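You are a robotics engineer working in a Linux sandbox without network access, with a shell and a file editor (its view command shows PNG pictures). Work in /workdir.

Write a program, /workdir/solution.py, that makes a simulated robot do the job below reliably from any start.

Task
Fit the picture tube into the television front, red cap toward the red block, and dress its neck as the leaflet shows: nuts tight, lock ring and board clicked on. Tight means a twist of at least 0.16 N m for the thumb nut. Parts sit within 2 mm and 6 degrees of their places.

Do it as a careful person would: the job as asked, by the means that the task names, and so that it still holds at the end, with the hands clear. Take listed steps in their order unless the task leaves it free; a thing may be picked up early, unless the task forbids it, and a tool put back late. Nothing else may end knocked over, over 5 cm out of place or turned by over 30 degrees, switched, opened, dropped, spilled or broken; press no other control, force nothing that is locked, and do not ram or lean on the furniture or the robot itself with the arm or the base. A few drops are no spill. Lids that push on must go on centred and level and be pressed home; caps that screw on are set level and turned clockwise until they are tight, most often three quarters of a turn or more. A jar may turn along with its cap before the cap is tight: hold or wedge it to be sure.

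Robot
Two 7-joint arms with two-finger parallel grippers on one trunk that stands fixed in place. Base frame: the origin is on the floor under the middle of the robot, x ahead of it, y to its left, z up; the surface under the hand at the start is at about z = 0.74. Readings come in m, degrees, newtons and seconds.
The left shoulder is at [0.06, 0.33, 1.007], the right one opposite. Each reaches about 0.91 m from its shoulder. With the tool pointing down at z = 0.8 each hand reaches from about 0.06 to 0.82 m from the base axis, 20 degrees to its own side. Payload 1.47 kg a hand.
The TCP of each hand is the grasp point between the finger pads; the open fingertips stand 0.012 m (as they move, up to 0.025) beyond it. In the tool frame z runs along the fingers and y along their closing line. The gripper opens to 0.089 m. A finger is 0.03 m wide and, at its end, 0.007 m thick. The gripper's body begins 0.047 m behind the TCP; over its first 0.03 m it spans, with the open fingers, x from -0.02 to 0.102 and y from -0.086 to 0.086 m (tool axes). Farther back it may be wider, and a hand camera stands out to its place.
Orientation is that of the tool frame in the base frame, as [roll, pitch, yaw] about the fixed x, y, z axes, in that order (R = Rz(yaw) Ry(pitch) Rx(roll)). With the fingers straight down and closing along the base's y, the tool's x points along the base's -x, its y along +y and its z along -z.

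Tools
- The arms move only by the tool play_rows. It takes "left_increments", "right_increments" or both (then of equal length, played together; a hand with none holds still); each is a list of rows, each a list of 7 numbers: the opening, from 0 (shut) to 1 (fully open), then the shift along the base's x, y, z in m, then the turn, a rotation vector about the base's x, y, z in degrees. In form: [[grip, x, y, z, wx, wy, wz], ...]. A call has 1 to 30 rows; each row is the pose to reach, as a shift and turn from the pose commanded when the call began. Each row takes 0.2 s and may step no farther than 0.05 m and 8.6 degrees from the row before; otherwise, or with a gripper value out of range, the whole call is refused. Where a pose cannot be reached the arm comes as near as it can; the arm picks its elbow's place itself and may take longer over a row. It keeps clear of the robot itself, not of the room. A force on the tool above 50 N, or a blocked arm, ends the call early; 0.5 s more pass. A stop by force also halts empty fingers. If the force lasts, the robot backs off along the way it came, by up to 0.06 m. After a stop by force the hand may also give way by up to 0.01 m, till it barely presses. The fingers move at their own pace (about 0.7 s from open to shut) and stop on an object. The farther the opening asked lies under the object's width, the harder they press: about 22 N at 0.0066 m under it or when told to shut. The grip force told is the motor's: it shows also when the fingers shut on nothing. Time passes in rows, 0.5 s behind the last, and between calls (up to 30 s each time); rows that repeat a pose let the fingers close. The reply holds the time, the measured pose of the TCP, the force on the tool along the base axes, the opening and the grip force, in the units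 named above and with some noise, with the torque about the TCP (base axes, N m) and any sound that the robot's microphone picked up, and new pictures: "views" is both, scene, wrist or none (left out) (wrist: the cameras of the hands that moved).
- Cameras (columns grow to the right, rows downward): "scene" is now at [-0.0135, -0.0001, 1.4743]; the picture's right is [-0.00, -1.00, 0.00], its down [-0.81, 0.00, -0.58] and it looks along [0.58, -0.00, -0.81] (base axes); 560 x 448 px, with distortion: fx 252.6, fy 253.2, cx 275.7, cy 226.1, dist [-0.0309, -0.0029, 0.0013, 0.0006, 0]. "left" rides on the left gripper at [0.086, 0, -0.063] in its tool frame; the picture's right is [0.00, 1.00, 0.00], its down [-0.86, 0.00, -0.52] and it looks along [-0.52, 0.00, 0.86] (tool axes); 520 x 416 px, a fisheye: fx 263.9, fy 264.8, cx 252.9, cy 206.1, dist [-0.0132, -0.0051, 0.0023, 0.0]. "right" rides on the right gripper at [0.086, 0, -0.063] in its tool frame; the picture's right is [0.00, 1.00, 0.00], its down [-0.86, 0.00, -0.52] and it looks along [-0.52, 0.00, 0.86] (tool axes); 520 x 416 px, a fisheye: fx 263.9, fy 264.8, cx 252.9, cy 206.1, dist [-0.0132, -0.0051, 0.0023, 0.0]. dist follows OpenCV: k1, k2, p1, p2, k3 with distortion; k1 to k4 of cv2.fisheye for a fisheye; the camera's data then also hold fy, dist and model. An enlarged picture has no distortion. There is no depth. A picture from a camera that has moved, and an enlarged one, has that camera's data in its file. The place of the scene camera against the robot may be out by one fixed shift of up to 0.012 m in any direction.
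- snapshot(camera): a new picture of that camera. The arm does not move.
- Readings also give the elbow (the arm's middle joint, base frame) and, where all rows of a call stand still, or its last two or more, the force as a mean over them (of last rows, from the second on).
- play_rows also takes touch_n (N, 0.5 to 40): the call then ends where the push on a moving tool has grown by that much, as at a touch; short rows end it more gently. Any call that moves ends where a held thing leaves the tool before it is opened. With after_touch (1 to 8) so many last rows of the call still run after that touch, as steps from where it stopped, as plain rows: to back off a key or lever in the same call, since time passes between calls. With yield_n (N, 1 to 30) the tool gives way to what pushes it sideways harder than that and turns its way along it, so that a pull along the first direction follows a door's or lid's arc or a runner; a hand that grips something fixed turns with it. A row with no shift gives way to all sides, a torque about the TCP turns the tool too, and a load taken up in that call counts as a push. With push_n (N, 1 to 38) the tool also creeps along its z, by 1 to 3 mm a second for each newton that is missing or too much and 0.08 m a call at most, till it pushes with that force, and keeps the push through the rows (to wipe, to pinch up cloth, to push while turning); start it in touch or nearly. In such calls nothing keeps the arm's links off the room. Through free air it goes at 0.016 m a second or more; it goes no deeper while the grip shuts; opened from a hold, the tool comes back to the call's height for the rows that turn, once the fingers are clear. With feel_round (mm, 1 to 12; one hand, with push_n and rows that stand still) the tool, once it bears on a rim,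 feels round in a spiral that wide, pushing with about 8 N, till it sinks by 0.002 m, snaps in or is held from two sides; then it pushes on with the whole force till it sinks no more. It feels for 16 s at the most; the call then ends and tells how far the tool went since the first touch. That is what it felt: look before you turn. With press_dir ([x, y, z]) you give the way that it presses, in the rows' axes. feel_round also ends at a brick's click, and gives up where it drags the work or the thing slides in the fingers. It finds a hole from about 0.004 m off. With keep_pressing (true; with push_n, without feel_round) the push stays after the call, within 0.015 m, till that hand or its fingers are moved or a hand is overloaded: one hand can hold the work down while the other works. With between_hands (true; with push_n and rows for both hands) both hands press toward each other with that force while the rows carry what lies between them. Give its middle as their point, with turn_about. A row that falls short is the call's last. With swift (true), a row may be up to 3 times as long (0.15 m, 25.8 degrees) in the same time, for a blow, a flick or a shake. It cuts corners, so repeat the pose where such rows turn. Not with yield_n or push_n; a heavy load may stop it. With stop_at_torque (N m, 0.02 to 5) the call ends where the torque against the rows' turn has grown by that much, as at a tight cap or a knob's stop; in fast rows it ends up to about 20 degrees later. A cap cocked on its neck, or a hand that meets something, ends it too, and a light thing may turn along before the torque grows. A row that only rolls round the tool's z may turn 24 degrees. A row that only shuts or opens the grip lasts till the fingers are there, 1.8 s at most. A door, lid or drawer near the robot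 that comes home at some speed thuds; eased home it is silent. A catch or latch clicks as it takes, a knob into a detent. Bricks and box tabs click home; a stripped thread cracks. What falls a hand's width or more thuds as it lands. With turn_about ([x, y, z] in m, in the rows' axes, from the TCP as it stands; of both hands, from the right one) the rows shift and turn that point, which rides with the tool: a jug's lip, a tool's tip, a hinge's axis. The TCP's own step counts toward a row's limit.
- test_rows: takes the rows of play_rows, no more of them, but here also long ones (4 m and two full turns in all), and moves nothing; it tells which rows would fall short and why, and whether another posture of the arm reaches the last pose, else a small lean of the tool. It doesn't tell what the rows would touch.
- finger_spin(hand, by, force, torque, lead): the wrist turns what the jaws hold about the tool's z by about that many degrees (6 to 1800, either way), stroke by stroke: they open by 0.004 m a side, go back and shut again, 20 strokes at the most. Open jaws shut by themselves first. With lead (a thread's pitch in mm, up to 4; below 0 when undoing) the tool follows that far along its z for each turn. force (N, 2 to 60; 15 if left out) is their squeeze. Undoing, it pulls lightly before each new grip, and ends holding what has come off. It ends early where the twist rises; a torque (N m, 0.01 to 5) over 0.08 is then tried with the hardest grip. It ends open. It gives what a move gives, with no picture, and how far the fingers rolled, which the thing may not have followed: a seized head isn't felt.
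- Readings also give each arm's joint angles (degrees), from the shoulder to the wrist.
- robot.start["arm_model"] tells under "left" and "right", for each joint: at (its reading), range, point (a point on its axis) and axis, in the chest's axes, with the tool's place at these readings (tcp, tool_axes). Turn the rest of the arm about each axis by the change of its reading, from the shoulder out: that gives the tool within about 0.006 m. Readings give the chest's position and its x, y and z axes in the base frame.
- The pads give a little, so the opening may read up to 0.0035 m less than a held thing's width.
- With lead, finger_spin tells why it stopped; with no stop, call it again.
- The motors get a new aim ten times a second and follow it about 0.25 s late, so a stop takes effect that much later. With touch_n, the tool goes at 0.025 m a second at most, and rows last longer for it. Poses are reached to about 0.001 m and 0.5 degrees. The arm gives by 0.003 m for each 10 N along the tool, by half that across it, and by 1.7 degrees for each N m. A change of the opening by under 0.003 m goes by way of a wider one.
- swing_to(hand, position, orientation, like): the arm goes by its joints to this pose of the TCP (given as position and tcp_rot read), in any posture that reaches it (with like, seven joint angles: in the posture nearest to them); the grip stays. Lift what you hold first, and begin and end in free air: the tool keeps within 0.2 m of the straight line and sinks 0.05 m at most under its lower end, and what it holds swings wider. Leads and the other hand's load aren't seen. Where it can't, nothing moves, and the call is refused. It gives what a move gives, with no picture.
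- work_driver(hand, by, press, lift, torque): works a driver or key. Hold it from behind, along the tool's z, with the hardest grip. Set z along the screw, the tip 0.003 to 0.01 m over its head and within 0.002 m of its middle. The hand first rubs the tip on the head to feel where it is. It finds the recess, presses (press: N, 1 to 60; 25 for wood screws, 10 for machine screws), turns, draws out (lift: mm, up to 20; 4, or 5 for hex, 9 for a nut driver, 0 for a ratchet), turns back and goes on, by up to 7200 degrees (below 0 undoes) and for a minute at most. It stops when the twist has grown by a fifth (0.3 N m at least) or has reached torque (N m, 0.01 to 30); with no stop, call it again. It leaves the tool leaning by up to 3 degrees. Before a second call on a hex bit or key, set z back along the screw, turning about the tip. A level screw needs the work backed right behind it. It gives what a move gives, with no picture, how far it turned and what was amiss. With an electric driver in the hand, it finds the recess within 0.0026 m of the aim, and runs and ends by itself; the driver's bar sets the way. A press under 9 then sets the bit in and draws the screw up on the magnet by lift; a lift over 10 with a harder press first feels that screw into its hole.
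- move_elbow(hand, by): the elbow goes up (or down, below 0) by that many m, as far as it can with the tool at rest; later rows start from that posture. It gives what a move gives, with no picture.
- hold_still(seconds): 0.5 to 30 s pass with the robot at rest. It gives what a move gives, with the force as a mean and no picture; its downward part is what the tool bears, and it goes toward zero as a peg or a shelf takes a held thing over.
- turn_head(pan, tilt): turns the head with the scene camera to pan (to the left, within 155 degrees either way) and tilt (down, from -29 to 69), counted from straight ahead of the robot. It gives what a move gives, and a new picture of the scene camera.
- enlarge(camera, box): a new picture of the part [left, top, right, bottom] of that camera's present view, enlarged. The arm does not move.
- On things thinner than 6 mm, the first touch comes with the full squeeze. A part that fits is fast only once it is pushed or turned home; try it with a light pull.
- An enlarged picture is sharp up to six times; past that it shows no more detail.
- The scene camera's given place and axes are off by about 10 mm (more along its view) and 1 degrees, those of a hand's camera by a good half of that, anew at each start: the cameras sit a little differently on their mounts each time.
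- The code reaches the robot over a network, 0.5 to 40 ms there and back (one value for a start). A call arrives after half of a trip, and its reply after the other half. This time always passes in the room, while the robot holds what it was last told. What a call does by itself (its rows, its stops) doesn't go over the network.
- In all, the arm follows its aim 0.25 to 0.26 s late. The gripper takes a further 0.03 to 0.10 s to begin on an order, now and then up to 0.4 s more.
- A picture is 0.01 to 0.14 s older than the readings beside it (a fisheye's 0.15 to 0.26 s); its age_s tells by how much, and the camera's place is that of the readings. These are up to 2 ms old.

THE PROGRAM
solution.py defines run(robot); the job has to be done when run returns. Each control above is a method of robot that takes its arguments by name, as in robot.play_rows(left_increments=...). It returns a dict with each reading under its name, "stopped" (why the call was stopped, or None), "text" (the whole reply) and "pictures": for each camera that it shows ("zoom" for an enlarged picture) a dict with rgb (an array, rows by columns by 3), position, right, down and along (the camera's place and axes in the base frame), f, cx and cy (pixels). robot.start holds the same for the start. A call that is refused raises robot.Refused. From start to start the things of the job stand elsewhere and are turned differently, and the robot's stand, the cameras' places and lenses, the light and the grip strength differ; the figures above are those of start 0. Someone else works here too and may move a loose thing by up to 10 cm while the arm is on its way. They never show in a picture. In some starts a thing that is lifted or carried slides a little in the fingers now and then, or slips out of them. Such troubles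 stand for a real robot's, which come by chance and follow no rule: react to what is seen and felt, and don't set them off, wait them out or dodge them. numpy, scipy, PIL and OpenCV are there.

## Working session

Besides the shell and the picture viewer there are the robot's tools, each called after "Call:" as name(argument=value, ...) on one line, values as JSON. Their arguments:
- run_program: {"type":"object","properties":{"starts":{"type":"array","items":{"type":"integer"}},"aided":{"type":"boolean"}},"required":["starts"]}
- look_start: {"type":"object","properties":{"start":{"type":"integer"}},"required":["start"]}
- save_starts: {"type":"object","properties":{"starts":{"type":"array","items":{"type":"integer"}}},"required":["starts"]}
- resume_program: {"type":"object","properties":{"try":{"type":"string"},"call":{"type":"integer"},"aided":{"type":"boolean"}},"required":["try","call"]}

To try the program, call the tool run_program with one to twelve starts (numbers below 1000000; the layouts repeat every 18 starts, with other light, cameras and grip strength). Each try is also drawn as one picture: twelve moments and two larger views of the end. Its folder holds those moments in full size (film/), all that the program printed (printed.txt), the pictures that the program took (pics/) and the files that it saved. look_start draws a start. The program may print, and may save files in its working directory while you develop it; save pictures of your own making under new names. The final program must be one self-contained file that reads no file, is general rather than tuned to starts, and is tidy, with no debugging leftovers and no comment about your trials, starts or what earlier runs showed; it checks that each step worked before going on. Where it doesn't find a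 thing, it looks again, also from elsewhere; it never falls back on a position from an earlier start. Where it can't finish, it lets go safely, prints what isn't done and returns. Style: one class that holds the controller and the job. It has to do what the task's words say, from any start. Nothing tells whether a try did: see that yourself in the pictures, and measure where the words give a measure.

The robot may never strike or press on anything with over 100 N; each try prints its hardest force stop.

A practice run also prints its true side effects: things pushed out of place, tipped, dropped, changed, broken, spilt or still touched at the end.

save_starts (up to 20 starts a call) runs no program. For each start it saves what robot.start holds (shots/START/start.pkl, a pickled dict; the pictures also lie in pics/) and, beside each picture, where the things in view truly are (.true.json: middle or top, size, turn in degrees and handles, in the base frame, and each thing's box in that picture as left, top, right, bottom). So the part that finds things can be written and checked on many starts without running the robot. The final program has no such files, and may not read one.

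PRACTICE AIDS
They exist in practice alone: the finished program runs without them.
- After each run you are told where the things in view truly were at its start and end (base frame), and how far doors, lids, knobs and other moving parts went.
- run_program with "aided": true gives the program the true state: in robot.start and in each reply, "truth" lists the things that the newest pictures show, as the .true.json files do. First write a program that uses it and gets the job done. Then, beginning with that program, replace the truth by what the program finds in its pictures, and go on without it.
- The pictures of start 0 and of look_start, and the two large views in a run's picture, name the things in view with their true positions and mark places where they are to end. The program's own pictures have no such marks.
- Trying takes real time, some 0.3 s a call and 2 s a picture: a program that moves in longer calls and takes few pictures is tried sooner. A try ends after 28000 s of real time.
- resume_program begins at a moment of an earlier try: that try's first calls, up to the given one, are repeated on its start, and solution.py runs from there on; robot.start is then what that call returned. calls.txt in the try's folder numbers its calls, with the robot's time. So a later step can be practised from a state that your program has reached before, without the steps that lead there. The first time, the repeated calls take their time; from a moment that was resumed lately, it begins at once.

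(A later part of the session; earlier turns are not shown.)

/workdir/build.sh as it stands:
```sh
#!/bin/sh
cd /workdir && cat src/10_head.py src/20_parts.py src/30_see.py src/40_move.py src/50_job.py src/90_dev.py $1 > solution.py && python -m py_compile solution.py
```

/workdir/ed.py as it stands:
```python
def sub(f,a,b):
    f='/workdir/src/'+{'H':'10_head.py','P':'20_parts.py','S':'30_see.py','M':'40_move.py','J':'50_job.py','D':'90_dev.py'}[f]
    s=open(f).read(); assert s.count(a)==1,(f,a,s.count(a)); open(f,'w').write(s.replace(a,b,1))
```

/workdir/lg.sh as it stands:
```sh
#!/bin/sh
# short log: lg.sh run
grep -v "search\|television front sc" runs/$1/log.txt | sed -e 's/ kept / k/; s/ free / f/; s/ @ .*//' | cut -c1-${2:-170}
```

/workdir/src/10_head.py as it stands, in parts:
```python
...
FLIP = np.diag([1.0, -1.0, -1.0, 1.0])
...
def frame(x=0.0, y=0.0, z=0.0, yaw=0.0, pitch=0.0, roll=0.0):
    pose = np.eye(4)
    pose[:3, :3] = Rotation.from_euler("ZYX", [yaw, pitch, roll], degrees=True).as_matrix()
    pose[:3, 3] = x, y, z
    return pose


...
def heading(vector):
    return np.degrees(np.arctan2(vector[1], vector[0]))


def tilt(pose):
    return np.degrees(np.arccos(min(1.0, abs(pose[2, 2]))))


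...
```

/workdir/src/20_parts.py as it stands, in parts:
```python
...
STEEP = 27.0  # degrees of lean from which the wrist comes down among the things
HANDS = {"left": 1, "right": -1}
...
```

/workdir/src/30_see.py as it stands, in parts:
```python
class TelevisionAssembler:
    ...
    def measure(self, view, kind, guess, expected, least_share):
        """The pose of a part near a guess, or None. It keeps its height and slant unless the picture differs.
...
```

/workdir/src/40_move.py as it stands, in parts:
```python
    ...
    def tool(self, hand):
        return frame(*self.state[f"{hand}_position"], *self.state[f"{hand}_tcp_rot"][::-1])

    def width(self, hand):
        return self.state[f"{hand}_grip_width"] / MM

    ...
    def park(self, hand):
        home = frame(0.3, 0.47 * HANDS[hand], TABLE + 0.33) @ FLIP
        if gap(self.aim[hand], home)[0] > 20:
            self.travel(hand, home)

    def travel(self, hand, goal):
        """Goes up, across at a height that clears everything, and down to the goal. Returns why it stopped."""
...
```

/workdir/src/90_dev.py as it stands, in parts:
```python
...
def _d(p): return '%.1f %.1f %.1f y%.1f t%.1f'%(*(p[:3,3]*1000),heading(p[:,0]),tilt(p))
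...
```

```bash
cd /workdir; ./lg.sh 024_start0 190 | sed -n '/===== purple ring/,$p' | head -90
```

```text
 986.6 ===== purple ring (0, 0, 118)
 986.6 plan purple ring right cost 5.30 tw -6>41 lean 0  0.1s
 993.9   see#81 purple ring sc 1.61 k(13.53 5.63 0.00 y-1.0 t0.0) 0.29 f(-1.54 -0.09 -1.31 y0.7 t13.8) 0.95 FREE
1012.3   TRI#82 purple ring 0.96 425.3 -286.6 753.7 y-179.7 t14.2 slant 14 low -0.0
1012.3   righting ('right', 'cost 5.9', '430.1 -284.9 773.9 y20.0 t15.0', 'tw 13', 'w 40.9', 'end 1') 2.5s
1032.8   set_down w 37.9
1042.6   set down at 488.7 -295.7 747.1 y0.0 t0.0 tw -4 tilt 1 [105.5, -69.2, -90.5, 129.3, -73.2, 77.3, 52.4]
1060.1   TRI#85 purple ring 0.97 488.7 -296.3 747.5 y158.6 t1.0 slant 1 low 0.0
1060.1 plan purple ring right cost 4.38 tw -26>41 lean 0  0.0s
1069.7   see#88 purple ring sc 1.76 k(-0.57 0.05 0.00 y-0.4 t0.0) 0.89 f(0.40 0.03 -0.52 y-0.0 t0.2) 0.88 
1069.7 plan purple ring right cost 4.11 tw -26>41 lean 0  0.0s
1089.1   see#89 purple ring sc 1.50 k(0.07 0.03 0.00 y0.2 t0.0) 0.90 f(0.21 0.02 -0.22 y-0.0 t0.2) 0.90 
1089.1   load change (0.07 0.03 0.00 y0.2 t0.0) w 40.5 F 21.9
1102.3   insert purple ring left -0.54 drop 5.5 clicked False F [0.0, -0.5, -0.4]
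1106.0   see#91 purple ring sc 0.99 k(0.45 -0.98 0.00 y-0.0 t0.0) 0.61 f(-0.01 0.11 0.10 y0.6 t6.0) 0.71 FREE
1106.0   PLACED (0.45 -0.87 0.10 y0.5 t6.0)
1109.6   see#93 purple ring sc 0.96 k(-0.17 -0.53 0.00 y-0.1 t0.0) 0.92 f(0.55 -0.30 -0.90 y0.1 t1.5) 0.62 
1109.6   PLACED (-0.17 -0.53 0.00 y-0.1 t0.0)
1109.6 ===== purple ring (0, 0, 121)
1109.6 plan purple ring right cost 4.96 tw -21>41 lean 0  0.1s
1117.1   see#94 purple ring sc 1.81 k(-0.37 1.28 0.00 y0.6 t0.0) 0.95 f(0.06 0.00 0.10 y-0.0 t0.2) 0.94 
1117.1 plan purple ring right cost 5.22 tw -21>41 lean 0  0.1s
1136.5   see#95 purple ring sc 1.41 k(-1.54 -0.27 0.00 y-4.9 t0.0) 0.47 f(1.77 0.40 2.31 y0.1 t0.4) 0.83 FREE
1136.5   load change (0.25 -0.02 2.31 y-4.8 t0.4) w 40.6 F 21.6
1150.5   insert purple ring left -1.04 drop 7.3 clicked False F [-0.3, 0.1, -0.1]
1154.0   see#97 purple ring sc 0.94 k(-0.73 -0.35 0.00 y-1.1 t0.0) 0.49 f(0.26 0.26 4.28 y-0.7 t16.7) 0.66 FREE
1154.0   PLACED (-0.46 -0.09 4.28 y-1.7 t16.7)
1158.3   see#99 purple ring sc 0.93 k(-0.84 0.07 0.00 y-1.9 t0.0) 0.47 f(-0.51 0.13 1.33 y1.2 t8.2) 0.56 FREE
1158.3   PLACED (-1.35 0.22 1.33 y-0.7 t8.2)
1158.3 plan purple ring right cost 7.50 tw 40>41 lean 0  0.1s
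1178.9 plan purple ring right cost 7.43 tw 40>41 lean 0  0.1s
1195.8 plan purple ring right cost 7.43 tw 40>41 lean 0  0.1s
1212.5 plan purple ring right cost 7.43 tw 40>41 lean 0  0.1s
1229.7 plan purple ring right cost 7.43 tw 40>41 lean 0  0.1s
1247.0 plan purple ring right cost 7.43 tw 40>41 lean 0  0.1s
1264.1 plan purple ring right cost 7.43 tw 40>41 lean 0  0.1s
1281.2 plan purple ring right cost 7.43 tw 40>41 lean 0  0.1s
1298.2 plan purple ring right cost 7.43 tw 40>41 lean 0  0.1s
1314.9 plan purple ring right cost 7.43 tw 40>41 lean 0  0.1s
1332.2 plan purple ring right cost 7.43 tw 40>41 lean 0  0.1s
1348.9 plan purple ring right cost 7.43 tw 40>41 lean 0  0.1s
1366.1 plan purple ring right cost 7.43 tw 40>41 lean 0  0.1s
1383.2 plan purple ring right cost 7.43 tw 40>41 lean 0  0.1s
1401.7   !! right n23  at 444.2 53.7 1046.9 y84.9 t8.2 err [144.2 523.7 -23.1] F [0.2, 0.1, -1.4] M [-0.01, -0.03, 0.02] w 57.5 J7 -9  the arm fell short the arm fell short ['right hand out 
1401.7 end; cpu 146
```

```bash
cd /workdir; for r in runs/01[89]_* runs/02[0-4]_*; do grep -B1 "PLACED" $r/log.txt | grep "see#" | grep "ring\|spacer" | grep -v "lock" | sed -e 's/ @ .*//' | awk -v r=$(basename $r) '{print r, $0}' ; done | grep FREE | cut -c1-170
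```

```text
021_start48  973.6   see#53 purple ring sc 0.96 kept (-0.47 -0.01 0.00 y-0.4 t0.0) 0.53 free (0.45 -0.12 0.69 y0.9 t5.9) 0.72 FREE
021_start48 1022.7   see#59 purple ring sc 0.94 kept (-0.53 -0.08 0.00 y0.2 t0.0) 0.48 free (-0.23 -0.03 -0.80 y0.5 t3.5) 0.66 FREE
021_start48 1067.0   see#63 red ring sc 0.95 kept (-1.08 0.18 0.00 y0.2 t0.0) 0.49 free (0.04 -0.04 -0.51 y0.5 t3.1) 0.72 FREE
021_start51  982.7   see#56 purple ring sc 0.87 kept (-1.04 -0.19 0.00 y-0.1 t0.0) 0.56 free (-0.47 -0.03 -0.81 y0.2 t1.2) 0.61 FREE
021_start51  987.1   see#58 purple ring sc 1.10 kept (-1.00 0.65 0.00 y-1.3 t0.0) 0.46 free (-0.39 0.43 -0.99 y3.1 t1.9) 0.56 FREE
024_start0 1106.0   see#91 purple ring sc 0.99 kept (0.45 -0.98 0.00 y-0.0 t0.0) 0.61 free (-0.01 0.11 0.10 y0.6 t6.0) 0.71 FREE
024_start0 1154.0   see#97 purple ring sc 0.94 kept (-0.73 -0.35 0.00 y-1.1 t0.0) 0.49 free (0.26 0.26 4.28 y-0.7 t16.7) 0.66 FREE
024_start0 1158.3   see#99 purple ring sc 0.93 kept (-0.84 0.07 0.00 y-1.9 t0.0) 0.47 free (-0.51 0.13 1.33 y1.2 t8.2) 0.56 FREE
024_start17 1138.9   see#92 purple ring sc 0.96 kept (-0.75 -0.23 0.00 y0.1 t0.0) 0.65 free (2.31 0.08 6.04 y-1.4 t2.8) 0.71 FREE
```

```bash
cd /workdir; cat off2.py; python off2.py 400 024_start0:91,024_start0:93,024_start0:97,024_start0:99,021_start51:56,021_start51:58,021_start48:53,024_start17:92
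```

```text
import pickle,sys,time,numpy as np,cv2
from meas import sheet
exec(''.join(open('src/'+f).read() for f in['10_head.py','20_parts.py','30_see.py','40_move.py','50_job.py']))
np.set_printoptions(precision=2,suppress=True,linewidth=200)
A=TelevisionAssembler.__new__(TelevisionAssembler)
def _d(p): return '%.1f %.1f %.1f y%.1f t%.1f'%(*(p[:3,3]*1000),heading(p[:,0]),tilt(p))
def _r(a,b):
    q=inv(a)@b; return '(%.2f %.2f %.2f y%.1f t%.1f)'%(*(q[:3,3]*1000),heading(q[:,0]),tilt(q))
def note(view,kind,guess,score,kept,ks,free,fs,pose): print('   ',kind.name,'sc %.2f'%score,'kept',_r(guess,kept),'%.2f'%ks,'free',_r(kept,free),'%.2f'%fs,'FREE' if pose is free else '','@',_d(pose))
A.note=note
KINDS={k.name:k for k in[FRONT,TUBE,NUT,COIL,YOKE,*MAGNETS,SPACER,LOCK,BOARD]}
def views(run):
    out={}
    with open(f'runs/{run}/views.pkl','rb') as f:
        while True:
            try: d=pickle.load(f)
            except EOFError: break
            v=SimpleNamespace(**d['view']); v.rgb=np.float32(cv2.imdecode(v.rgb,1)); d['view']=v; d['kind']=RIM if d['rim'] else KINDS.get(d['kind']); d['kind']=SimpleNamespace(**vars(d['kind'])|{'solids':d['solids']}) if 'solids' in d else d['kind']; out[d['n']]=SimpleNamespace(**d)
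    return out
def draw(v,kind,pose,text='',W=520):
    S=W/max(v.rgb.shape[:2])
    im=cv2.resize(np.uint8(255*(v.rgb/255)**0.7),None,fx=S,fy=S,interpolation=cv2.INTER_AREA)
    m=A.match(v,kind,pose,2.5) if pose is not None and kind is not None else None
    if m is not None:
        for q,o,w in zip(project(v,apply(pose,m.points)),m.offset,m.weight):
            q=(q+0.5)*S-0.5
            cv2.circle(im,(int(q[0]*16),int(q[1]*16)),16,(0,255,0) if abs(o)<1.2 and w>0.2 else (255,0,255),-1,cv2.LINE_AA,4)
    cv2.putText(im,text,(5,18),0,0.55,(255,255,0),2)
    return im
if __name__=='__main__':
    W=int(sys.argv[1]); ims=[]
    for a in sys.argv[2:]:
        run,idx=a.split(':'); V=views(run)
        for part_ in idx.split(','):
            lo,*hi=map(int,part_.split('-'))
            for i in range(lo,(hi or [lo])[0]+1): ims.append(draw(V[i].view,V[i].kind,V[i].pose,f'{run[4:]} {i}',W))
    sheet(ims,1560//W)Traceback (most recent call last):
  File "/workdir/off2.py", line 33, in <module>
    run,idx=a.split(':'); V=views(run)
    ^^^^^^^
ValueError: too many values to unpack (expected 2)
```

View /workdir/pics/m.png

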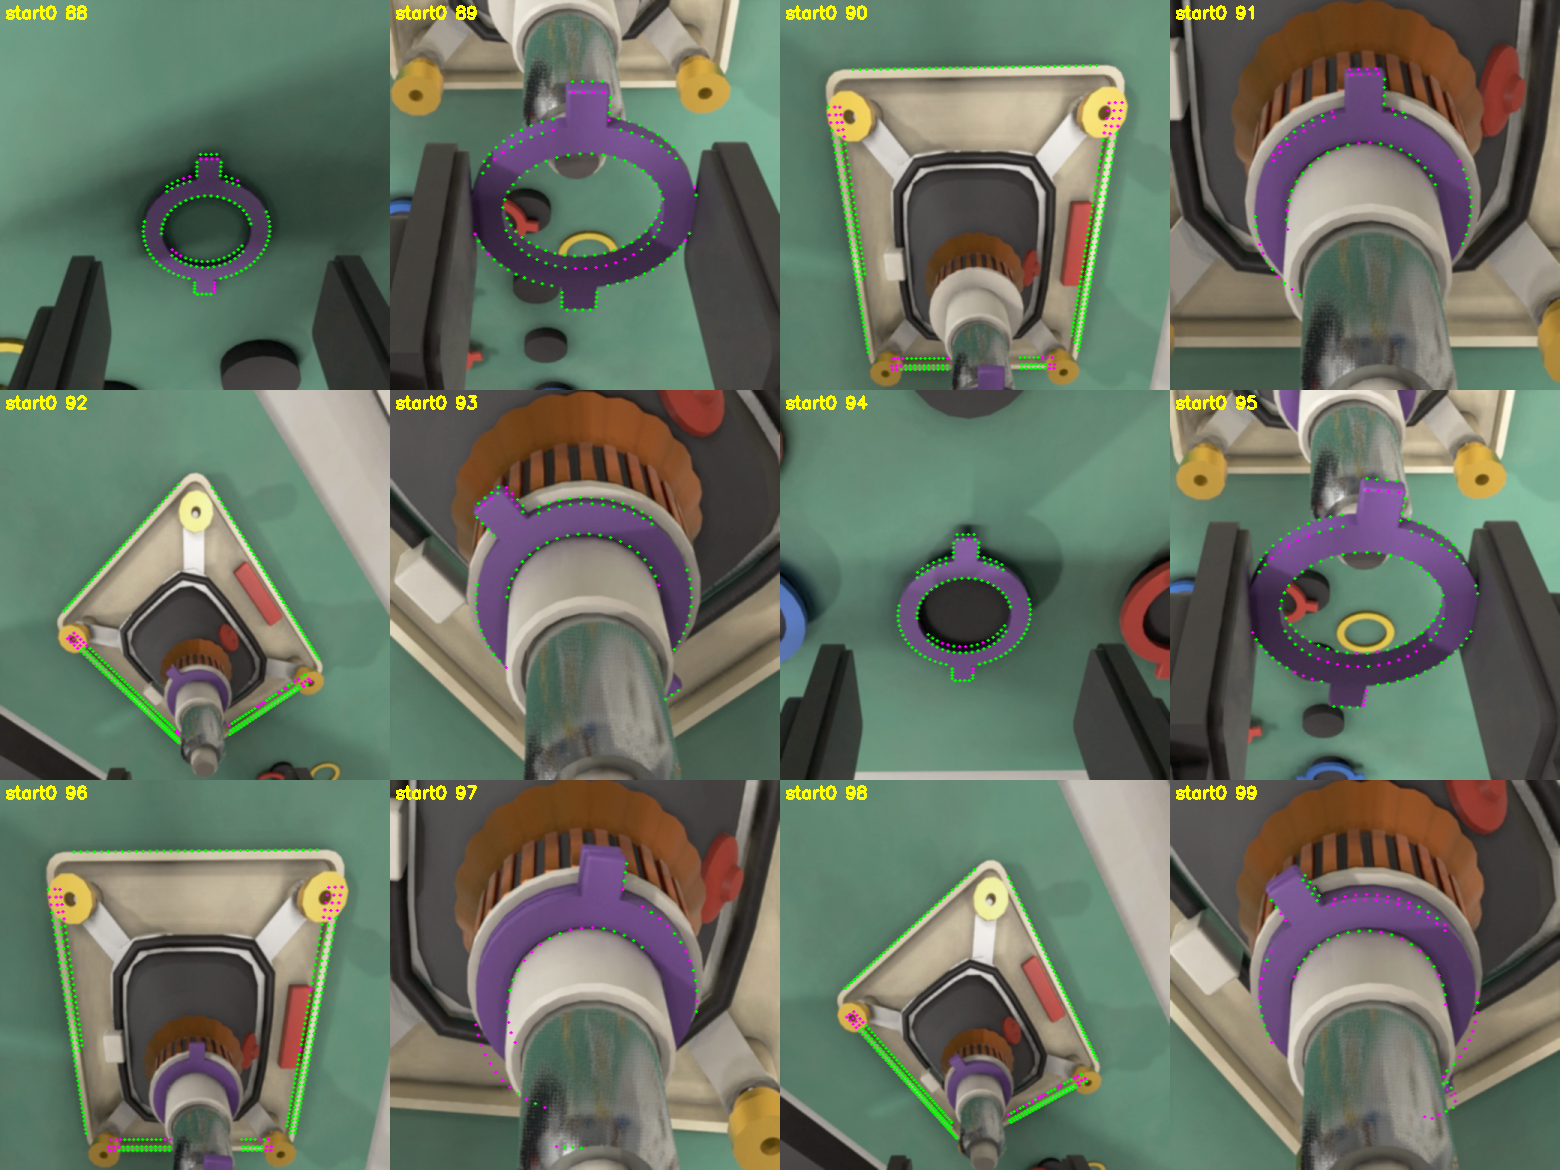

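```bash
cd /workdir; for r in runs/01[5-9]_* runs/02[0-4]_*; do grep -B1 "PLACED" $r/log.txt 2>/dev/null| grep "see#" | grep "coil\|yoke\|tube" | sed -e 's/ @ .*//' | awk -v r=$(basename $r) '{print r, $0}' ; done | cut -c1-170 | awk '/FREE/ || /coil/'; grep "!!" runs/024_start17/log.txt | cut -c1-330 | tail -8; grep "set down at" runs/02[34]*/log.txt | cut -c1-170
```

```text
018_start21  955.0   see#45 coil sc 1.52 kept (-0.17 -0.54 0.00 y0.1 t0.0) 0.76 free (-0.01 -0.02 0.13 y0.0 t0.3) 0.75 
018_start22  935.2   see#41 coil sc 1.52 kept (-0.43 0.30 0.00 y-0.1 t0.0) 0.89 free (0.00 -0.03 0.16 y0.0 t0.3) 0.92 
020_start43  878.4   see#45 coil sc 1.58 kept (-0.22 2.81 0.00 y0.8 t0.0) 0.70 free (-0.00 0.06 0.41 y-0.0 t0.4) 0.81 
020_start43  882.9   see#47 coil sc 1.63 kept (0.27 2.62 0.00 y0.8 t0.0) 0.86 free (-0.20 0.12 0.55 y-0.1 t0.2) 0.88 
020_start43  952.1   see#52 coil sc 1.56 kept (-0.08 -1.53 0.00 y0.3 t0.0) 0.83 free (-0.00 0.07 0.19 y-0.0 t0.2) 0.78 
021_start48  879.2   see#45 coil sc 1.46 kept (-0.02 0.43 0.00 y-0.2 t0.0) 0.80 free (0.01 0.13 0.41 y0.0 t0.2) 0.88 
021_start51  836.7   see#42 coil sc 1.55 kept (-0.14 -0.34 0.00 y-1.0 t0.0) 0.62 free (-0.00 0.26 0.80 y-0.0 t0.3) 0.83 FREE
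021_start52 1042.5   see#49 coil sc 1.54 kept (-0.56 0.74 0.00 y0.2 t0.0) 0.85 free (-0.01 -0.05 0.08 y0.0 t0.3) 0.87 
024_start0  850.0   see#69 coil sc 1.52 kept (0.20 0.17 0.00 y0.0 t0.0) 0.76 free (-0.02 -0.02 0.12 y-0.0 t0.3) 0.82 
024_start17  878.1   see#70 coil sc 1.50 kept (-0.80 0.52 0.00 y-0.8 t0.0) 0.75 free (0.04 0.30 0.65 y-0.0 t0.2) 0.85 
 282.5   !! left n1  at 363.0 -164.2 870.6 y-0.1 t0.2 err [-0.7 -0.1  0.6] F [0.1, -0.2, -0.3] M [-0.01, -0.03, -0.01] w 56.5 J7 46 thud   []
 307.6   !! left n1  at 472.1 -77.7 929.5 y30.1 t0.2 err [ 1.2  0.6 -0.7] F [-0.2, 0.7, -0.2] M [-0.01, -0.02, -0.04] w 55.3 J7 60 thud   []
1587.8   !! right n27  at 349.3 -309.8 1067.8 y15.6 t0.2 err [ 49.3 160.2  -2.2] F [-0.2, -0.8, -1.2] M [0.0, -0.04, 0.01] w 53.7 J7 28  stopped in row 21 (right hand): the arm was blocked (forearm on something outside); the commanded pose is now  stopped in row 21 (right hand): the arm was blocked (forearm on something outside)
1618.4   !! left n17 {'touch_n': 16.0} at 507.7 169.9 968.1 y0.2 t0.3 err [0.4 0.1 7.4] F [0.3, 0.3, 0.3] M [0.06, 0.05, -0.01] w 26.0 J7 19 snap stopped in row 17 (left hand): the force on the tool changed by as much as was asked; the commanded pose now l stopped in row 17 (left hand): the force on the tool changed by as much a
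1627.9   !! right n11  at 344.2 -325.4 1069.8 y14.4 t0.3 err [ 44.2 144.6  -0.2] F [-1.1, -0.1, -0.6] M [0.0, -0.02, 0.0] w 53.7 J7 25  stopped in row 5 (right hand): the arm was blocked; the commanded pose is now the measured one stopped in row 5 (right hand): the arm was blocked; the commanded pose is now the measured one []
runs/023_start12/log.txt: 188.7   set down at 443.4 236.9 747.1 y60.0 t0.0 tw 74 tilt 60 [45.2, 15.2, -4.0, 138.5, -65.7, 67.3, 151.7]
runs/023_start12/log.txt: 219.0   set down at 444.6 313.8 747.1 y-60.0 t0.0 tw -58 tilt 60 [64.5, -48.9, -91.5, 157.0, 30.9, 22.2, -117.6]
runs/023_start12/log.txt: 250.8   set down at 468.5 363.3 747.1 y60.0 t0.0 tw 56 tilt 50 [9.9, -10.9, 5.4, 148.3, -67.5, 52.2, 124.6]
runs/023_start12/log.txt: 286.2   set down at 443.9 412.9 747.1 y90.0 t0.0 tw 77 tilt 60 [2.8, -4.2, 14.6, 134.2, -55.8, 82.1, 132.1]
runs/023_start12/log.txt: 323.9   set down at 418.6 -337.3 747.1 y-60.0 t0.0 tw -58 tilt 60 [11.3, -7.5, 17.7, 155.4, -72.4, 62.2, 143.3]
runs/023_start12/log.txt: 360.2   set down at 418.9 -36.6 747.1 y90.0 t0.0 tw 51 tilt 60 [22.2, 0.2, -3.2, 142.3, 84.6, 55.5, -135.7]
runs/023_start3/log.txt: 204.2   set down at 330.3 263.9 747.1 y90.0 t0.0 tw 104 tilt 60 [2.7, 19.6, 42.4, 137.6, -46.3, 88.6, 168.5]
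runs/023_start3/log.txt: 240.6   set down at 354.7 314.8 747.1 y-90.0 t0.0 tw -87 tilt 60 [60.6, -46.0, -95.8, 150.4, 8.5, 56.3, -120.2]
runs/023_start3/log.txt: 272.4   set down at 355.1 188.8 747.1 y60.0 t0.0 tw 86 tilt 50 [4.8, -14.3, 48.2, 145.3, -38.1, 69.7, 132.3]
runs/023_start3/log.txt: 305.1   set down at 330.7 365.3 747.1 y90.0 t0.0 tw 83 tilt 60 [-10.3, -27.0, 41.0, 150.0, -36.3, 82.2, 128.5]
runs/023_start3/log.txt: 344.6   set down at 329.7 -409.5 747.1 y-90.0 t0.0 tw -73 tilt 60 [-49.4, -36.3, 75.2, 161.0, -27.1, 53.6, 126.6]
runs/023_start3/log.txt: 380.9   set down at 529.7 -210.0 747.1 y90.0 t0.0 tw 76 tilt 60 [-52.3, 22.2, 47.4, 122.5, 50.8, 62.3, -128.9]
runs/024_start0/log.txt: 178.6   set down at 338.8 204.4 747.1 y60.0 t0.0 tw 84 tilt 60 [-40.3, -46.5, 103.8, 150.2, -9.8, 49.9, 123.3]
runs/024_start0/log.txt: 207.9   set down at 337.3 379.7 747.1 y90.0 t0.0 tw 80 tilt 50 [-38.3, -40.5, 61.4, 157.3, -16.5, 58.9, 112.5]
runs/024_start0/log.txt: 244.2   set down at 338.2 -372.2 747.1 y-90.0 t0.0 tw -82 tilt 60 [-37.5, -12.0, 67.0, 152.6, -42.8, 71.9, 145.1]
runs/024_start0/log.txt: 280.7   set down at 513.9 -197.6 747.1 y90.0 t0.0 tw 74 tilt 60 [-33.3, 14.6, 27.3, 125.6, 59.5, 67.8, -134.1]
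runs/024_start0/log.txt: 398.6   set down at 338.7 204.5 747.1 y60.0 t0.0 tw 87 tilt 59 [-0.5, 21.5, 62.1, 142.8, -60.5, 88.3, 165.6]
runs/024_start0/log.txt: 512.3   set down at 388.7 203.5 747.1 y-30.0 t0.0 tw -90 tilt 62 [103.5, 66.1, -42.7, 70.3, -21.0, 73.6, 115.4]
runs/024_start0/log.txt: 571.0   set down at 364.7 203.7 747.1 y-120.0 t0.0 tw -101 tilt 60 [131.7, -24.9, -139.7, 132.3, 31.6, 71.9, -147.3]
runs/024_start0/log.txt: 715.7   set down at 313.4 329.6 747.1 y90.0 t0.0 tw 94 tilt 61 [133.1, 79.9, -77.1, 149.5, 31.8, 68.6, 96.2]
runs/024_start0/log.txt: 920.1   set down at 513.4 -145.8 747.1 y-30.0 t0.0 tw -53 tilt 62 [144.3, -31.0, -92.6, 137.6, -97.6, 86.9, 135.1]
runs/024_start0/log.txt:1042.6   set down at 488.7 -295.7 747.1 y0.0 t0.0 tw -4 tilt 1 [105.5, -69.2, -90.5, 129.3, -73.2, 77.3, 52.4]
runs/024_start17/log.txt: 169.5   set down at 352.1 332.2 746.6 y90.0 t0.0 tw 90 tilt 60 [27.3, 10.4, 6.4, 144.6, -48.4, 76.6, 159.5]
runs/024_start17/log.txt: 200.1   set down at 377.9 407.8 746.6 y-60.0 t0.0 tw -74 tilt 50 [36.6, -77.1, -81.4, 153.9, -31.1, 54.8, -67.5]
runs/024_start17/log.txt: 242.1   set down at 550.3 -18.5 746.6 y30.0 t0.0 tw 65 tilt 60 [109.0, 58.8, -71.8, 109.2, -9.0, 36.6, 92.2]
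runs/024_start17/log.txt: 354.8   set down at 352.3 357.1 746.6 y90.0 t0.0 tw 89 tilt 59 [30.6, 9.0, 1.4, 146.1, -49.1, 73.9, 158.5]
runs/024_start17/log.txt: 489.9   set down at 351.5 356.6 746.6 y90.0 t0.0 tw 88 tilt 62 [70.5, 14.1, -36.7, 145.6, -43.4, 71.0, 154.8]
runs/024_start17/log.txt: 539.0   set down at 352.5 330.9 746.6 y90.0 t0.0 tw 93 tilt 62 [100.0, 28.5, -61.7, 143.6, -26.6, 64.5, 143.0]
runs/024_start17/log.txt: 652.3   set down at 352.5 432.2 746.6 y90.0 t0.0 tw 73 tilt 62 [123.4, -34.4, -102.0, 149.5, -75.7, 99.9, 168.5]
runs/024_start17/log.txt: 705.0   set down at 352.4 409.0 746.6 y-60.0 t0.0 tw -79 tilt 62 [27.3, -95.1, -106.6, 151.4, -46.9, 62.0, -78.2]
runs/024_start17/log.txt: 810.0   set down at 326.0 282.8 746.6 y180.0 t0.0 tw 26 tilt 0 [62.1, 36.6, 2.7, 89.1, -1.6, 54.6, -25.1]
runs/024_start17/log.txt: 942.2   set down at 602.5 -18.4 746.6 y90.0 t0.0 tw 62 tilt 62 [-36.6, 43.9, 59.0, 108.0, 40.4, 39.8, -111.2]
runs/024_start17/log.txt:1081.2   set down at 327.3 -118.6 746.6 y0.0 t0.0 tw -38 tilt 1 [-41.4, -44.5, 84.3, 150.5, 59.5, 53.1, -4.3]
runs/024_start17/log.txt:1241.0   set down at 325.8 -193.6 746.6 y0.0 t0.0 tw -27 tilt 0 [-18.6, -21.4, 51.3, 162.1, 29.9, 34.9, 5.7]
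runs/024_start17/log.txt:1483.1   set down at 527.3 -68.2 746.6 y30.0 t0.0 tw 1 tilt 3 [-24.2, 40.7, 59.3, 113.3, -46.7, 49.9, 30.0]
```

```bash
cd /workdir; cat > x5.py <<'EOF'

def ONLY(d):
    R=d.robot
    def show(h,w): print(w,h,d.state[h+'_joint angles'],d.state[h+'_elbow'],_d(d.tool(h)),d.state['t'],d.state['stopped'])
    for h,s in HANDS.items():
        show(h,'start'); d.state=R.move_elbow(hand=h,by=0.4); show(h,'elbow up'); print(d.state['text'][:300])
        d.park(h); show(h,'park')
    for h,s in HANDS.items():
        for k,tw in enumerate((100,-100,-70,70,130,-130)):
            p=np.array([0.45,0.25*s,1.02]); b=heading(p-d.shoulder[h])
            r=d.travel(h,frame(*p,b+tw,-60)@FLIP); show(h,'lean tw %d %s'%(tw,r))
            r=d.travel(h,frame(*p+[0,0,.05],b+tw)@FLIP); show(h,' level %s'%r)
            d.state=R.move_elbow(hand=h,by=0.4); show(h,' elbow up')
            d.park(h); show(h,' park')
    d.run=lambda:None
EOF
./build.sh x5.py && echo ok
```

```text
ok
```

Call:
run_program(starts=[17], aided=true)

```text
start 17: the program ran to its end; ended at 184 s after 54 calls; force stops 0; side effects: none; picture: runs/025_start17/film.png
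truly, at the start (base frame, m): television front middle [0.507, 0.169, 0.764], turned -90.0 degrees; picture tube middle [0.527, 0.429, 0.839], turned -90.0 degrees; degaussing coil middle [0.646, -0.24, 0.753], turned 86.0 degrees; deflection yoke middle [0.553, -0.009, 0.781], turned 28.0 degrees; purple magnet ring middle [0.382, -0.085, 0.756], turned 0.0 degrees; purple magnet ring middle [0.457, -0.156, 0.756], turned 0.0 degrees; red magnet ring middle [0.457, -0.016, 0.756], turned 0.0 degrees; red magnet ring middle [0.382, -0.155, 0.756], turned 0.0 degrees; blue magnet ring middle [0.457, -0.226, 0.756], turned 0.0 degrees; blue magnet ring middle [0.382, -0.015, 0.756], turned 0.0 degrees; spacer ring middle [0.457, -0.086, 0.756], turned -90.0 degrees; thumb nut middle [0.382, 0.52, 0.757], turned -90.0 degrees; thumb nut middle [0.382, 0.46, 0.757], turned -90.0 degrees; thumb nut middle [0.382, 0.4, 0.757], turned -90.0 degrees; thumb nut middle [0.363, 0.344, 0.757], turned -142.0 degrees; lock ring middle [0.382, -0.225, 0.753], turned -90.0 degrees
truly, at the end (base frame, m): television front middle [0.507, 0.169, 0.764], turned -90.0 degrees; picture tube middle [0.527, 0.429, 0.839], turned -90.0 degrees; degaussing coil middle [0.646, -0.24, 0.753], turned 86.0 degrees; deflection yoke middle [0.553, -0.009, 0.781], turned 28.0 degrees; purple magnet ring middle [0.382, -0.085, 0.756], turned 0.0 degrees; purple magnet ring middle [0.457, -0.156, 0.756], turned 0.0 degrees; red magnet ring middle [0.457, -0.016, 0.756], turned 0.0 degrees; red magnet ring middle [0.382, -0.155, 0.756], turned 0.0 degrees; blue magnet ring middle [0.457, -0.226, 0.756], turned 0.0 degrees; blue magnet ring middle [0.382, -0.015, 0.756], turned 0.0 degrees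; spacer ring middle [0.457, -0.086, 0.756], turned -90.0 degrees; thumb nut middle [0.382, 0.52, 0.757], turned -90.0 degrees; thumb nut middle [0.382, 0.46, 0.757], turned -90.0 degrees; thumb nut middle [0.382, 0.4, 0.757], turned -90.0 degrees; thumb nut middle [0.363, 0.344, 0.757], turned -142.0 degrees; lock ring middle [0.382, -0.225, 0.753], turned -90.0 degrees
t [-28.7, -19.5, 33.7, 116.1, 10.9, 80.5, 89.9] [0.0233, -0.2781, 1.2977] 450.1 -250.2 1069.4 y-88.3 t0.0 122.6 None
 elbow up right [-9.1, -16.6, 17.7, 116.4, 5.1, 79.6, 95.3] [0.0279, -0.3075, 1.303] 449.8 -249.6 1069.0 y-88.3 t0.0 123.7 None
 park right [0.6, -43.3, -20.4, 133.9, -13.9, 87.4, -14.0] [-0.1046, -0.3487, 1.2502] 300.3 -470.3 1068.3 y0.0 t0.1 127.4 None
lean tw -70 None right [-7.6, -18.9, 44.8, 137.4, -50.3, 70.6, 117.3] [0.0077, -0.2848, 1.2959] 449.3 -249.5 1020.1 y-58.2 t59.9 132.2 None
 level None right [-0.9, -16.0, 10.6, 116.4, 3.1, 79.4, 67.1] [0.0275, -0.3199, 1.3046] 450.2 -250.2 1069.2 y-58.3 t0.1 135.5 None
 elbow up right [-0.9, -16.0, 10.6, 116.4, 3.1, 79.4, 67.1] [0.0275, -0.3199, 1.3046] 450.2 -250.2 1069.2 y-58.3 t0.1 136.3 None
 park right [0.1, -43.3, -20.1, 133.9, -13.6, 87.5, -14.2] [-0.1054, -0.3491, 1.2548] 299.4 -469.7 1068.9 y-0.1 t0.2 139.2 None
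lean tw 70 None right [42.9, -24.4, -54.7, 138.2, 45.0, 65.8, -113.4] [0.0217, -0.4259, 1.2873] 449.5 -250.2 1019.4 y81.7 t59.9 144.6 None
 level None right [31.3, -16.4, -16.8, 116.0, -4.7, 79.9, -65.4] [0.0384, -0.3589, 1.3019] 450.1 -249.9 1070.2 y81.4 t0.1 147.9 None
 elbow up right [31.3, -16.4, -16.8, 116.0, -4.7, 79.9, -65.4] [0.0384, -0.3589, 1.3019] 450.1 -249.9 1070.3 y81.4 t0.1 148.7 None
 park right [0.4, -43.2, -20.3, 133.6, -13.6, 87.8, -14.1] [-0.1073, -0.3476, 1.2572] 299.5 -469.6 1070.2 y-0.1 t0.1 152.2 None
lean tw 130 None right [26.9, 30.2, -45.5, 87.0, 41.4, 129.3, -159.0] [0.2369, -0.2822, 1.241] 449.6 -250.7 1019.9 y141.8 t59.9 159.5 None
 level None right [53.5, -20.1, -34.9, 116.1, -11.7, 80.6, -119.3] [0.0486, -0.3944, 1.2972] 449.9 -250.3 1070.2 y141.5 t0.2 162.8 None
 elbow up right [32.1, -16.7, -17.4, 116.4, -5.2, 79.5, -125.2] [0.0384, -0.3621, 1.3036] 449.8 -249.8 1069.7 y141.5 t0.2 164.0 None
 park right [-11.5, -40.8, -12.7, 133.8, -8.2, 86.3, -20.9] [-0.0924, -0.3107, 1.2636] 300.0 -470.0 1070.1 y0.2 t0.1 168.9 None
lean tw -130 None right [-6.3, 32.0, 49.6, 86.5, -42.6, 130.7, 160.5] [0.2477, -0.3076, 1.2395] 450.0 -249.7 1019.3 y-118.4 t59.9 175.0 None
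 level None right [-36.3, -21.5, 39.4, 116.0, 13.8, 81.1, 117.1] [0.025, -0.2596, 1.2962] 449.9 -250.8 1069.6 y-118.2 t0.1 178.4 None
 elbow up right [-22.5, -18.4, 28.6, 116.3, 9.0, 80.1, 121.6] [0.0245, -0.2861, 1.3016] 449.6 -250.4 1069.3 y-118.2 t0.1 179.4 None
 park right [-5.3, -41.8, -16.9, 133.7, -11.2, 86.8, -17.5] [-0.0991, -0.33, 1.2582] 300.1 -471.3 1069.3 y0.0 t0.0 183.7 None
```

```bash
cd /workdir; cut -c1-260 runs/025_start17/printed.txt | head -40
```

```text
start left [73.5, -29.3, -58.8, 120.2, -25.4, 77.3, -155.7] [0.0691, 0.4564, 1.2756] 470.9 313.2 1022.4 y-179.9 t0.0 0.0 None
elbow up left [39.8, -15.8, -33.5, 121.3, -9.1, 72.2, -169.8] [0.0485, 0.3764, 1.3004] 470.8 313.0 1022.4 y-180.0 t0.0 1.3 None
t: 1.3
left_position: [0.4708, 0.313, 1.0224]
left_tcp_rot: [180.0, 0.0, -180.0]
left_force: [-0.3, 0.8, -0.3]
left_moment: [0.01, 0.02, 0.02]
left_grip_width: 0.0888
left_finger_force: 0.1
left_joint angles: [39.8, -15.8, -33.5, 121.3, -9.1, 72.2, -169.8]
left_elbow: [0.0485, 0.3764, 1.3004]
left h
park left [-11.9, -40.7, -12.3, 133.6, -8.0, 86.5, -20.9] [-0.0894, 0.308, 1.262] 299.9 469.8 1071.3 y-0.1 t0.0 7.9 None
start right [83.4, -17.6, -50.7, 118.8, -14.2, 73.1, -141.9] [0.0961, -0.3932, 1.2992] 440.1 -143.3 1022.0 y180.0 t0.0 7.9 None
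elbow up right [70.6, -14.2, -40.2, 119.0, -9.5, 72.1, -145.8] [0.082, -0.3726, 1.2988] 440.1 -143.2 1021.9 y-179.9 t0.0 8.9 None
t: 8.9
left_position: [0.2999, 0.4698, 1.0712]
left_tcp_rot: [180.0, 0.0, -0.1]
left_force: [0.1, 0.5, -0.3]
left_moment: [-0.03, 0.04, -0.02]
left_grip_width: 0.0888
left_finger_force: 0.1
left_joint angles: [-11.9, -40.7, -12.3, 133.6, -8.0, 86.5, -20.9]
left_elbow: [-0.0894, 0.308, 1.262]
right_p
park right [5.7, -44.2, -23.4, 132.9, -16.1, 89.2, -11.2] [-0.1051, -0.367, 1.2509] 299.5 -470.2 1071.5 y-0.1 t0.2 15.4 None
lean tw 100 None left [-14.7, 13.2, 58.4, 111.3, -51.1, 109.5, 140.6] [0.1615, 0.3104, 1.2868] 450.1 249.6 1019.6 y88.6 t60.1 21.0 None
 level None left [-26.1, -18.8, 31.5, 115.8, 9.8, 80.6, 90.7] [0.0244, 0.2838, 1.2983] 450.3 251.0 1070.8 y88.3 t0.1 24.3 None
 elbow up left [-26.1, -18.8, 31.5, 115.8, 9.8, 80.6, 90.7] [0.0244, 0.2838, 1.2983] 450.3 251.1 1070.8 y88.3 t0.1 25.1 None
 park left [-13.6, -40.7, -11.1, 134.1, -7.3, 85.9, -21.7] [-0.0904, 0.3035, 1.2621] 300.1 469.5 1069.7 y-0.1 t0.2 28.9 None
lean tw -100 None left [13.1, 8.3, -30.5, 111.8, 47.2, 105.0, -137.2] [0.1512, 0.3348, 1.2938] 449.6 250.9 1020.9 y-111.9 t60.1 34.8 None
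 level None left [22.2, -16.0, -9.2, 116.2, -2.4, 79.6, -97.9] [0.0329, 0.3469, 1.3006] 449.5 250.5 1070.2 y-111.6 t0.2 38.1 None
 elbow up left [22.2, -16.0, -9.2, 116.2, -2.4, 79.6, -97.9] [0.0363, 0.349, 1.3046] 449.5 250.5 1070.2 y-111.6 t0.2 39.0 None
 park left [-13.3, -40.6, -11.7, 134.0, -7.5, 86.0, -22.0] [-0.0895, 0.3069, 1.2608] 299.7 470.6 1069.1 y-0.3 t0.1 43.1 None
lean tw -70 None left [19.4, -15.9, -34.7, 137.0, 53.6, 73.9, -119.7] [0.0343, 0.3738, 1.2966] 450.1 249.8 1020.2 y-81.6 t60.0 48.4 None
 level None left [15.7, -15.8, -3.3, 116.2, -1.2, 79.5, -68.9] [0.0341, 0.3415, 1.3013] 449.6 249.9 1070.6 y-81.6 t0.3 51.8 None
 elbow up left [15.7, -15.8, -3.3, 116.2, -1.2, 79.5, -68.9] [0.0341, 0.3415, 1.3013] 449.6 249.9 1070.6 y-81.6 t0.3 52.6 None
 park left [-12.8, -41.0, -11.6, 134.1, -7.8, 86.2, -21.1] [-0.0908, 0.305, 1.2594] 299.4 469.2 1070.4 y-0.1 t0.2 56.1 None
lean tw 70 None left [-29.0, -31.9, 61.4, 139.1, -37.8, 60.1, 107.6] [-0.0348, 0.2247, 1.2685] 450.7 250.1 1020.5 y58.4 t59.9 60.8 None
 level None left [-15.1, -17.4, 22.6, 116.4, 6.8, 79.6, 63.5] [0.0256, 0.3009, 1.3014] 450.2 250.1 1069.7 y58.2 t0.2 64.2 None
```

View /workdir/runs/025_start17/film.png

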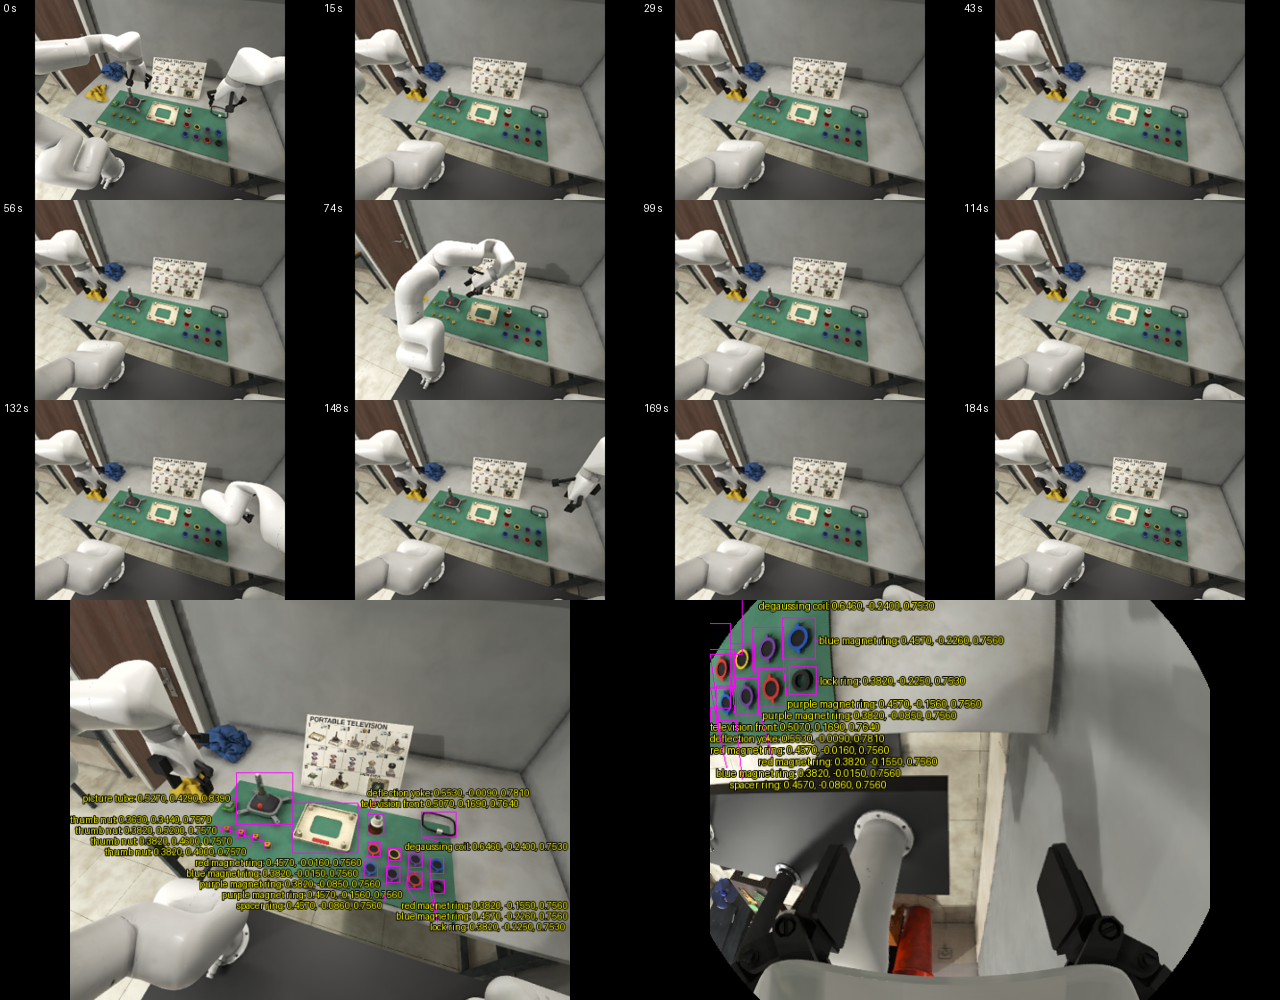

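```bash
cd /workdir; cp -r src src_024; cat > e.py <<'EOF'
from ed import sub
sub('M','''    def travel(self, hand, goal):
        """Goes up, across at a height that clears everything, and down to the goal. Returns why it stopped."""
        start = self.aim[hand]
''','''    def lift_elbow(self, hand):
        """Brings up an elbow that has swung aside, toward the walls and the ends of the joints."""
        if abs(self.state[f"{hand}_joint angles"][4]) > 22 and tilt(self.aim[hand]) < STEEP:
            self.state = self.robot.move_elbow(hand=hand, by=0.3)

    def travel(self, hand, goal):
        """Goes up, across at a height that clears everything, and down to the goal. Returns why it stopped."""
        self.lift_elbow(hand)
        start = self.aim[hand]
''')
sub('S','''    def measure(self, view, kind, guess, expected, least_share):
        """The pose of a part near a guess, or None. It keeps its height and slant unless the picture differs.

        Where the part is expected, as in the fingers or in its seat, a poorer view of it will do.
        """''','''    def measure(self, view, kind, guess, expected, least_share):
        """The pose of a part near a guess, or None. It keeps its height and slant unless the picture differs.

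        Where the part is expected, as in the fingers or in its seat, a poorer view of it will do.
        The half-hidden rings on the neck merge with one another, so only a very good fit overrules theirs.
        """''')
sub('S','''        pose, share = (free, free_share) if differs and free_share > kept_share + 0.03 else (kept, kept_share)
''','''        needed = max(kept_share + 0.03, 0.8 if kind.rest and kind.solids else 0.0)
        pose, share = (free, free_share) if differs and free_share > needed else (kept, kept_share)
''')
sub('D','''w %.1f J7 %.0f %s %s'%(hand,len(poses),o or '',_d(s.tool(hand)),np.round(e,1),st[hand+'_force'],st[hand+'_moment'],s.width(hand),st[hand+'_joint angles'][6],''',
'''w %.1f J %s %s %s'%(hand,len(poses),o or '',_d(s.tool(hand)),np.round(e,1),st[hand+'_force'],st[hand+'_moment'],s.width(hand),' '.join('%.0f'%j for j in st[hand+'_joint angles']),''')
sub('D','''    def install(s,kind,place):''','''    def lift_elbow(s,hand):
        a=s.state; super().lift_elbow(hand)
        if a is not s.state: s.p('  elbow',hand,np.int32(a[hand+'_joint angles']),'>',np.int32(s.state[hand+'_joint angles']),s.state['stopped'] or '')
    def install(s,kind,place):''')
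EOF
python e.py; ./build.sh && echo built; grep -n "left h" -A3 runs/025_start17/printed.txt | head; tail -3 runs/025_start17/calls.txt | cut -c1-200
```

```text
built
12:left h
13-park left [-11.9, -40.7, -12.3, 133.6, -8.0, 86.5, -20.9] [-0.0894, 0.308, 1.262] 299.9 469.8 1071.3 y-0.1 t0.0 7.9 None
14-start right [83.4, -17.6, -50.7, 118.8, -14.2, 73.1, -141.9] [0.0961, -0.3932, 1.2992] 440.1 -143.3 1022.0 y180.0 t0.0 7.9 None
15-elbow up right [70.6, -14.2, -40.2, 119.0, -9.5, 72.1, -145.8] [0.082, -0.3726, 1.2988] 440.1 -143.2 1021.9 y-179.9 t0.0 8.9 None
52 178.4 s play_rows
53 179.4 s move_elbow
54 183.7 s play_rows
```

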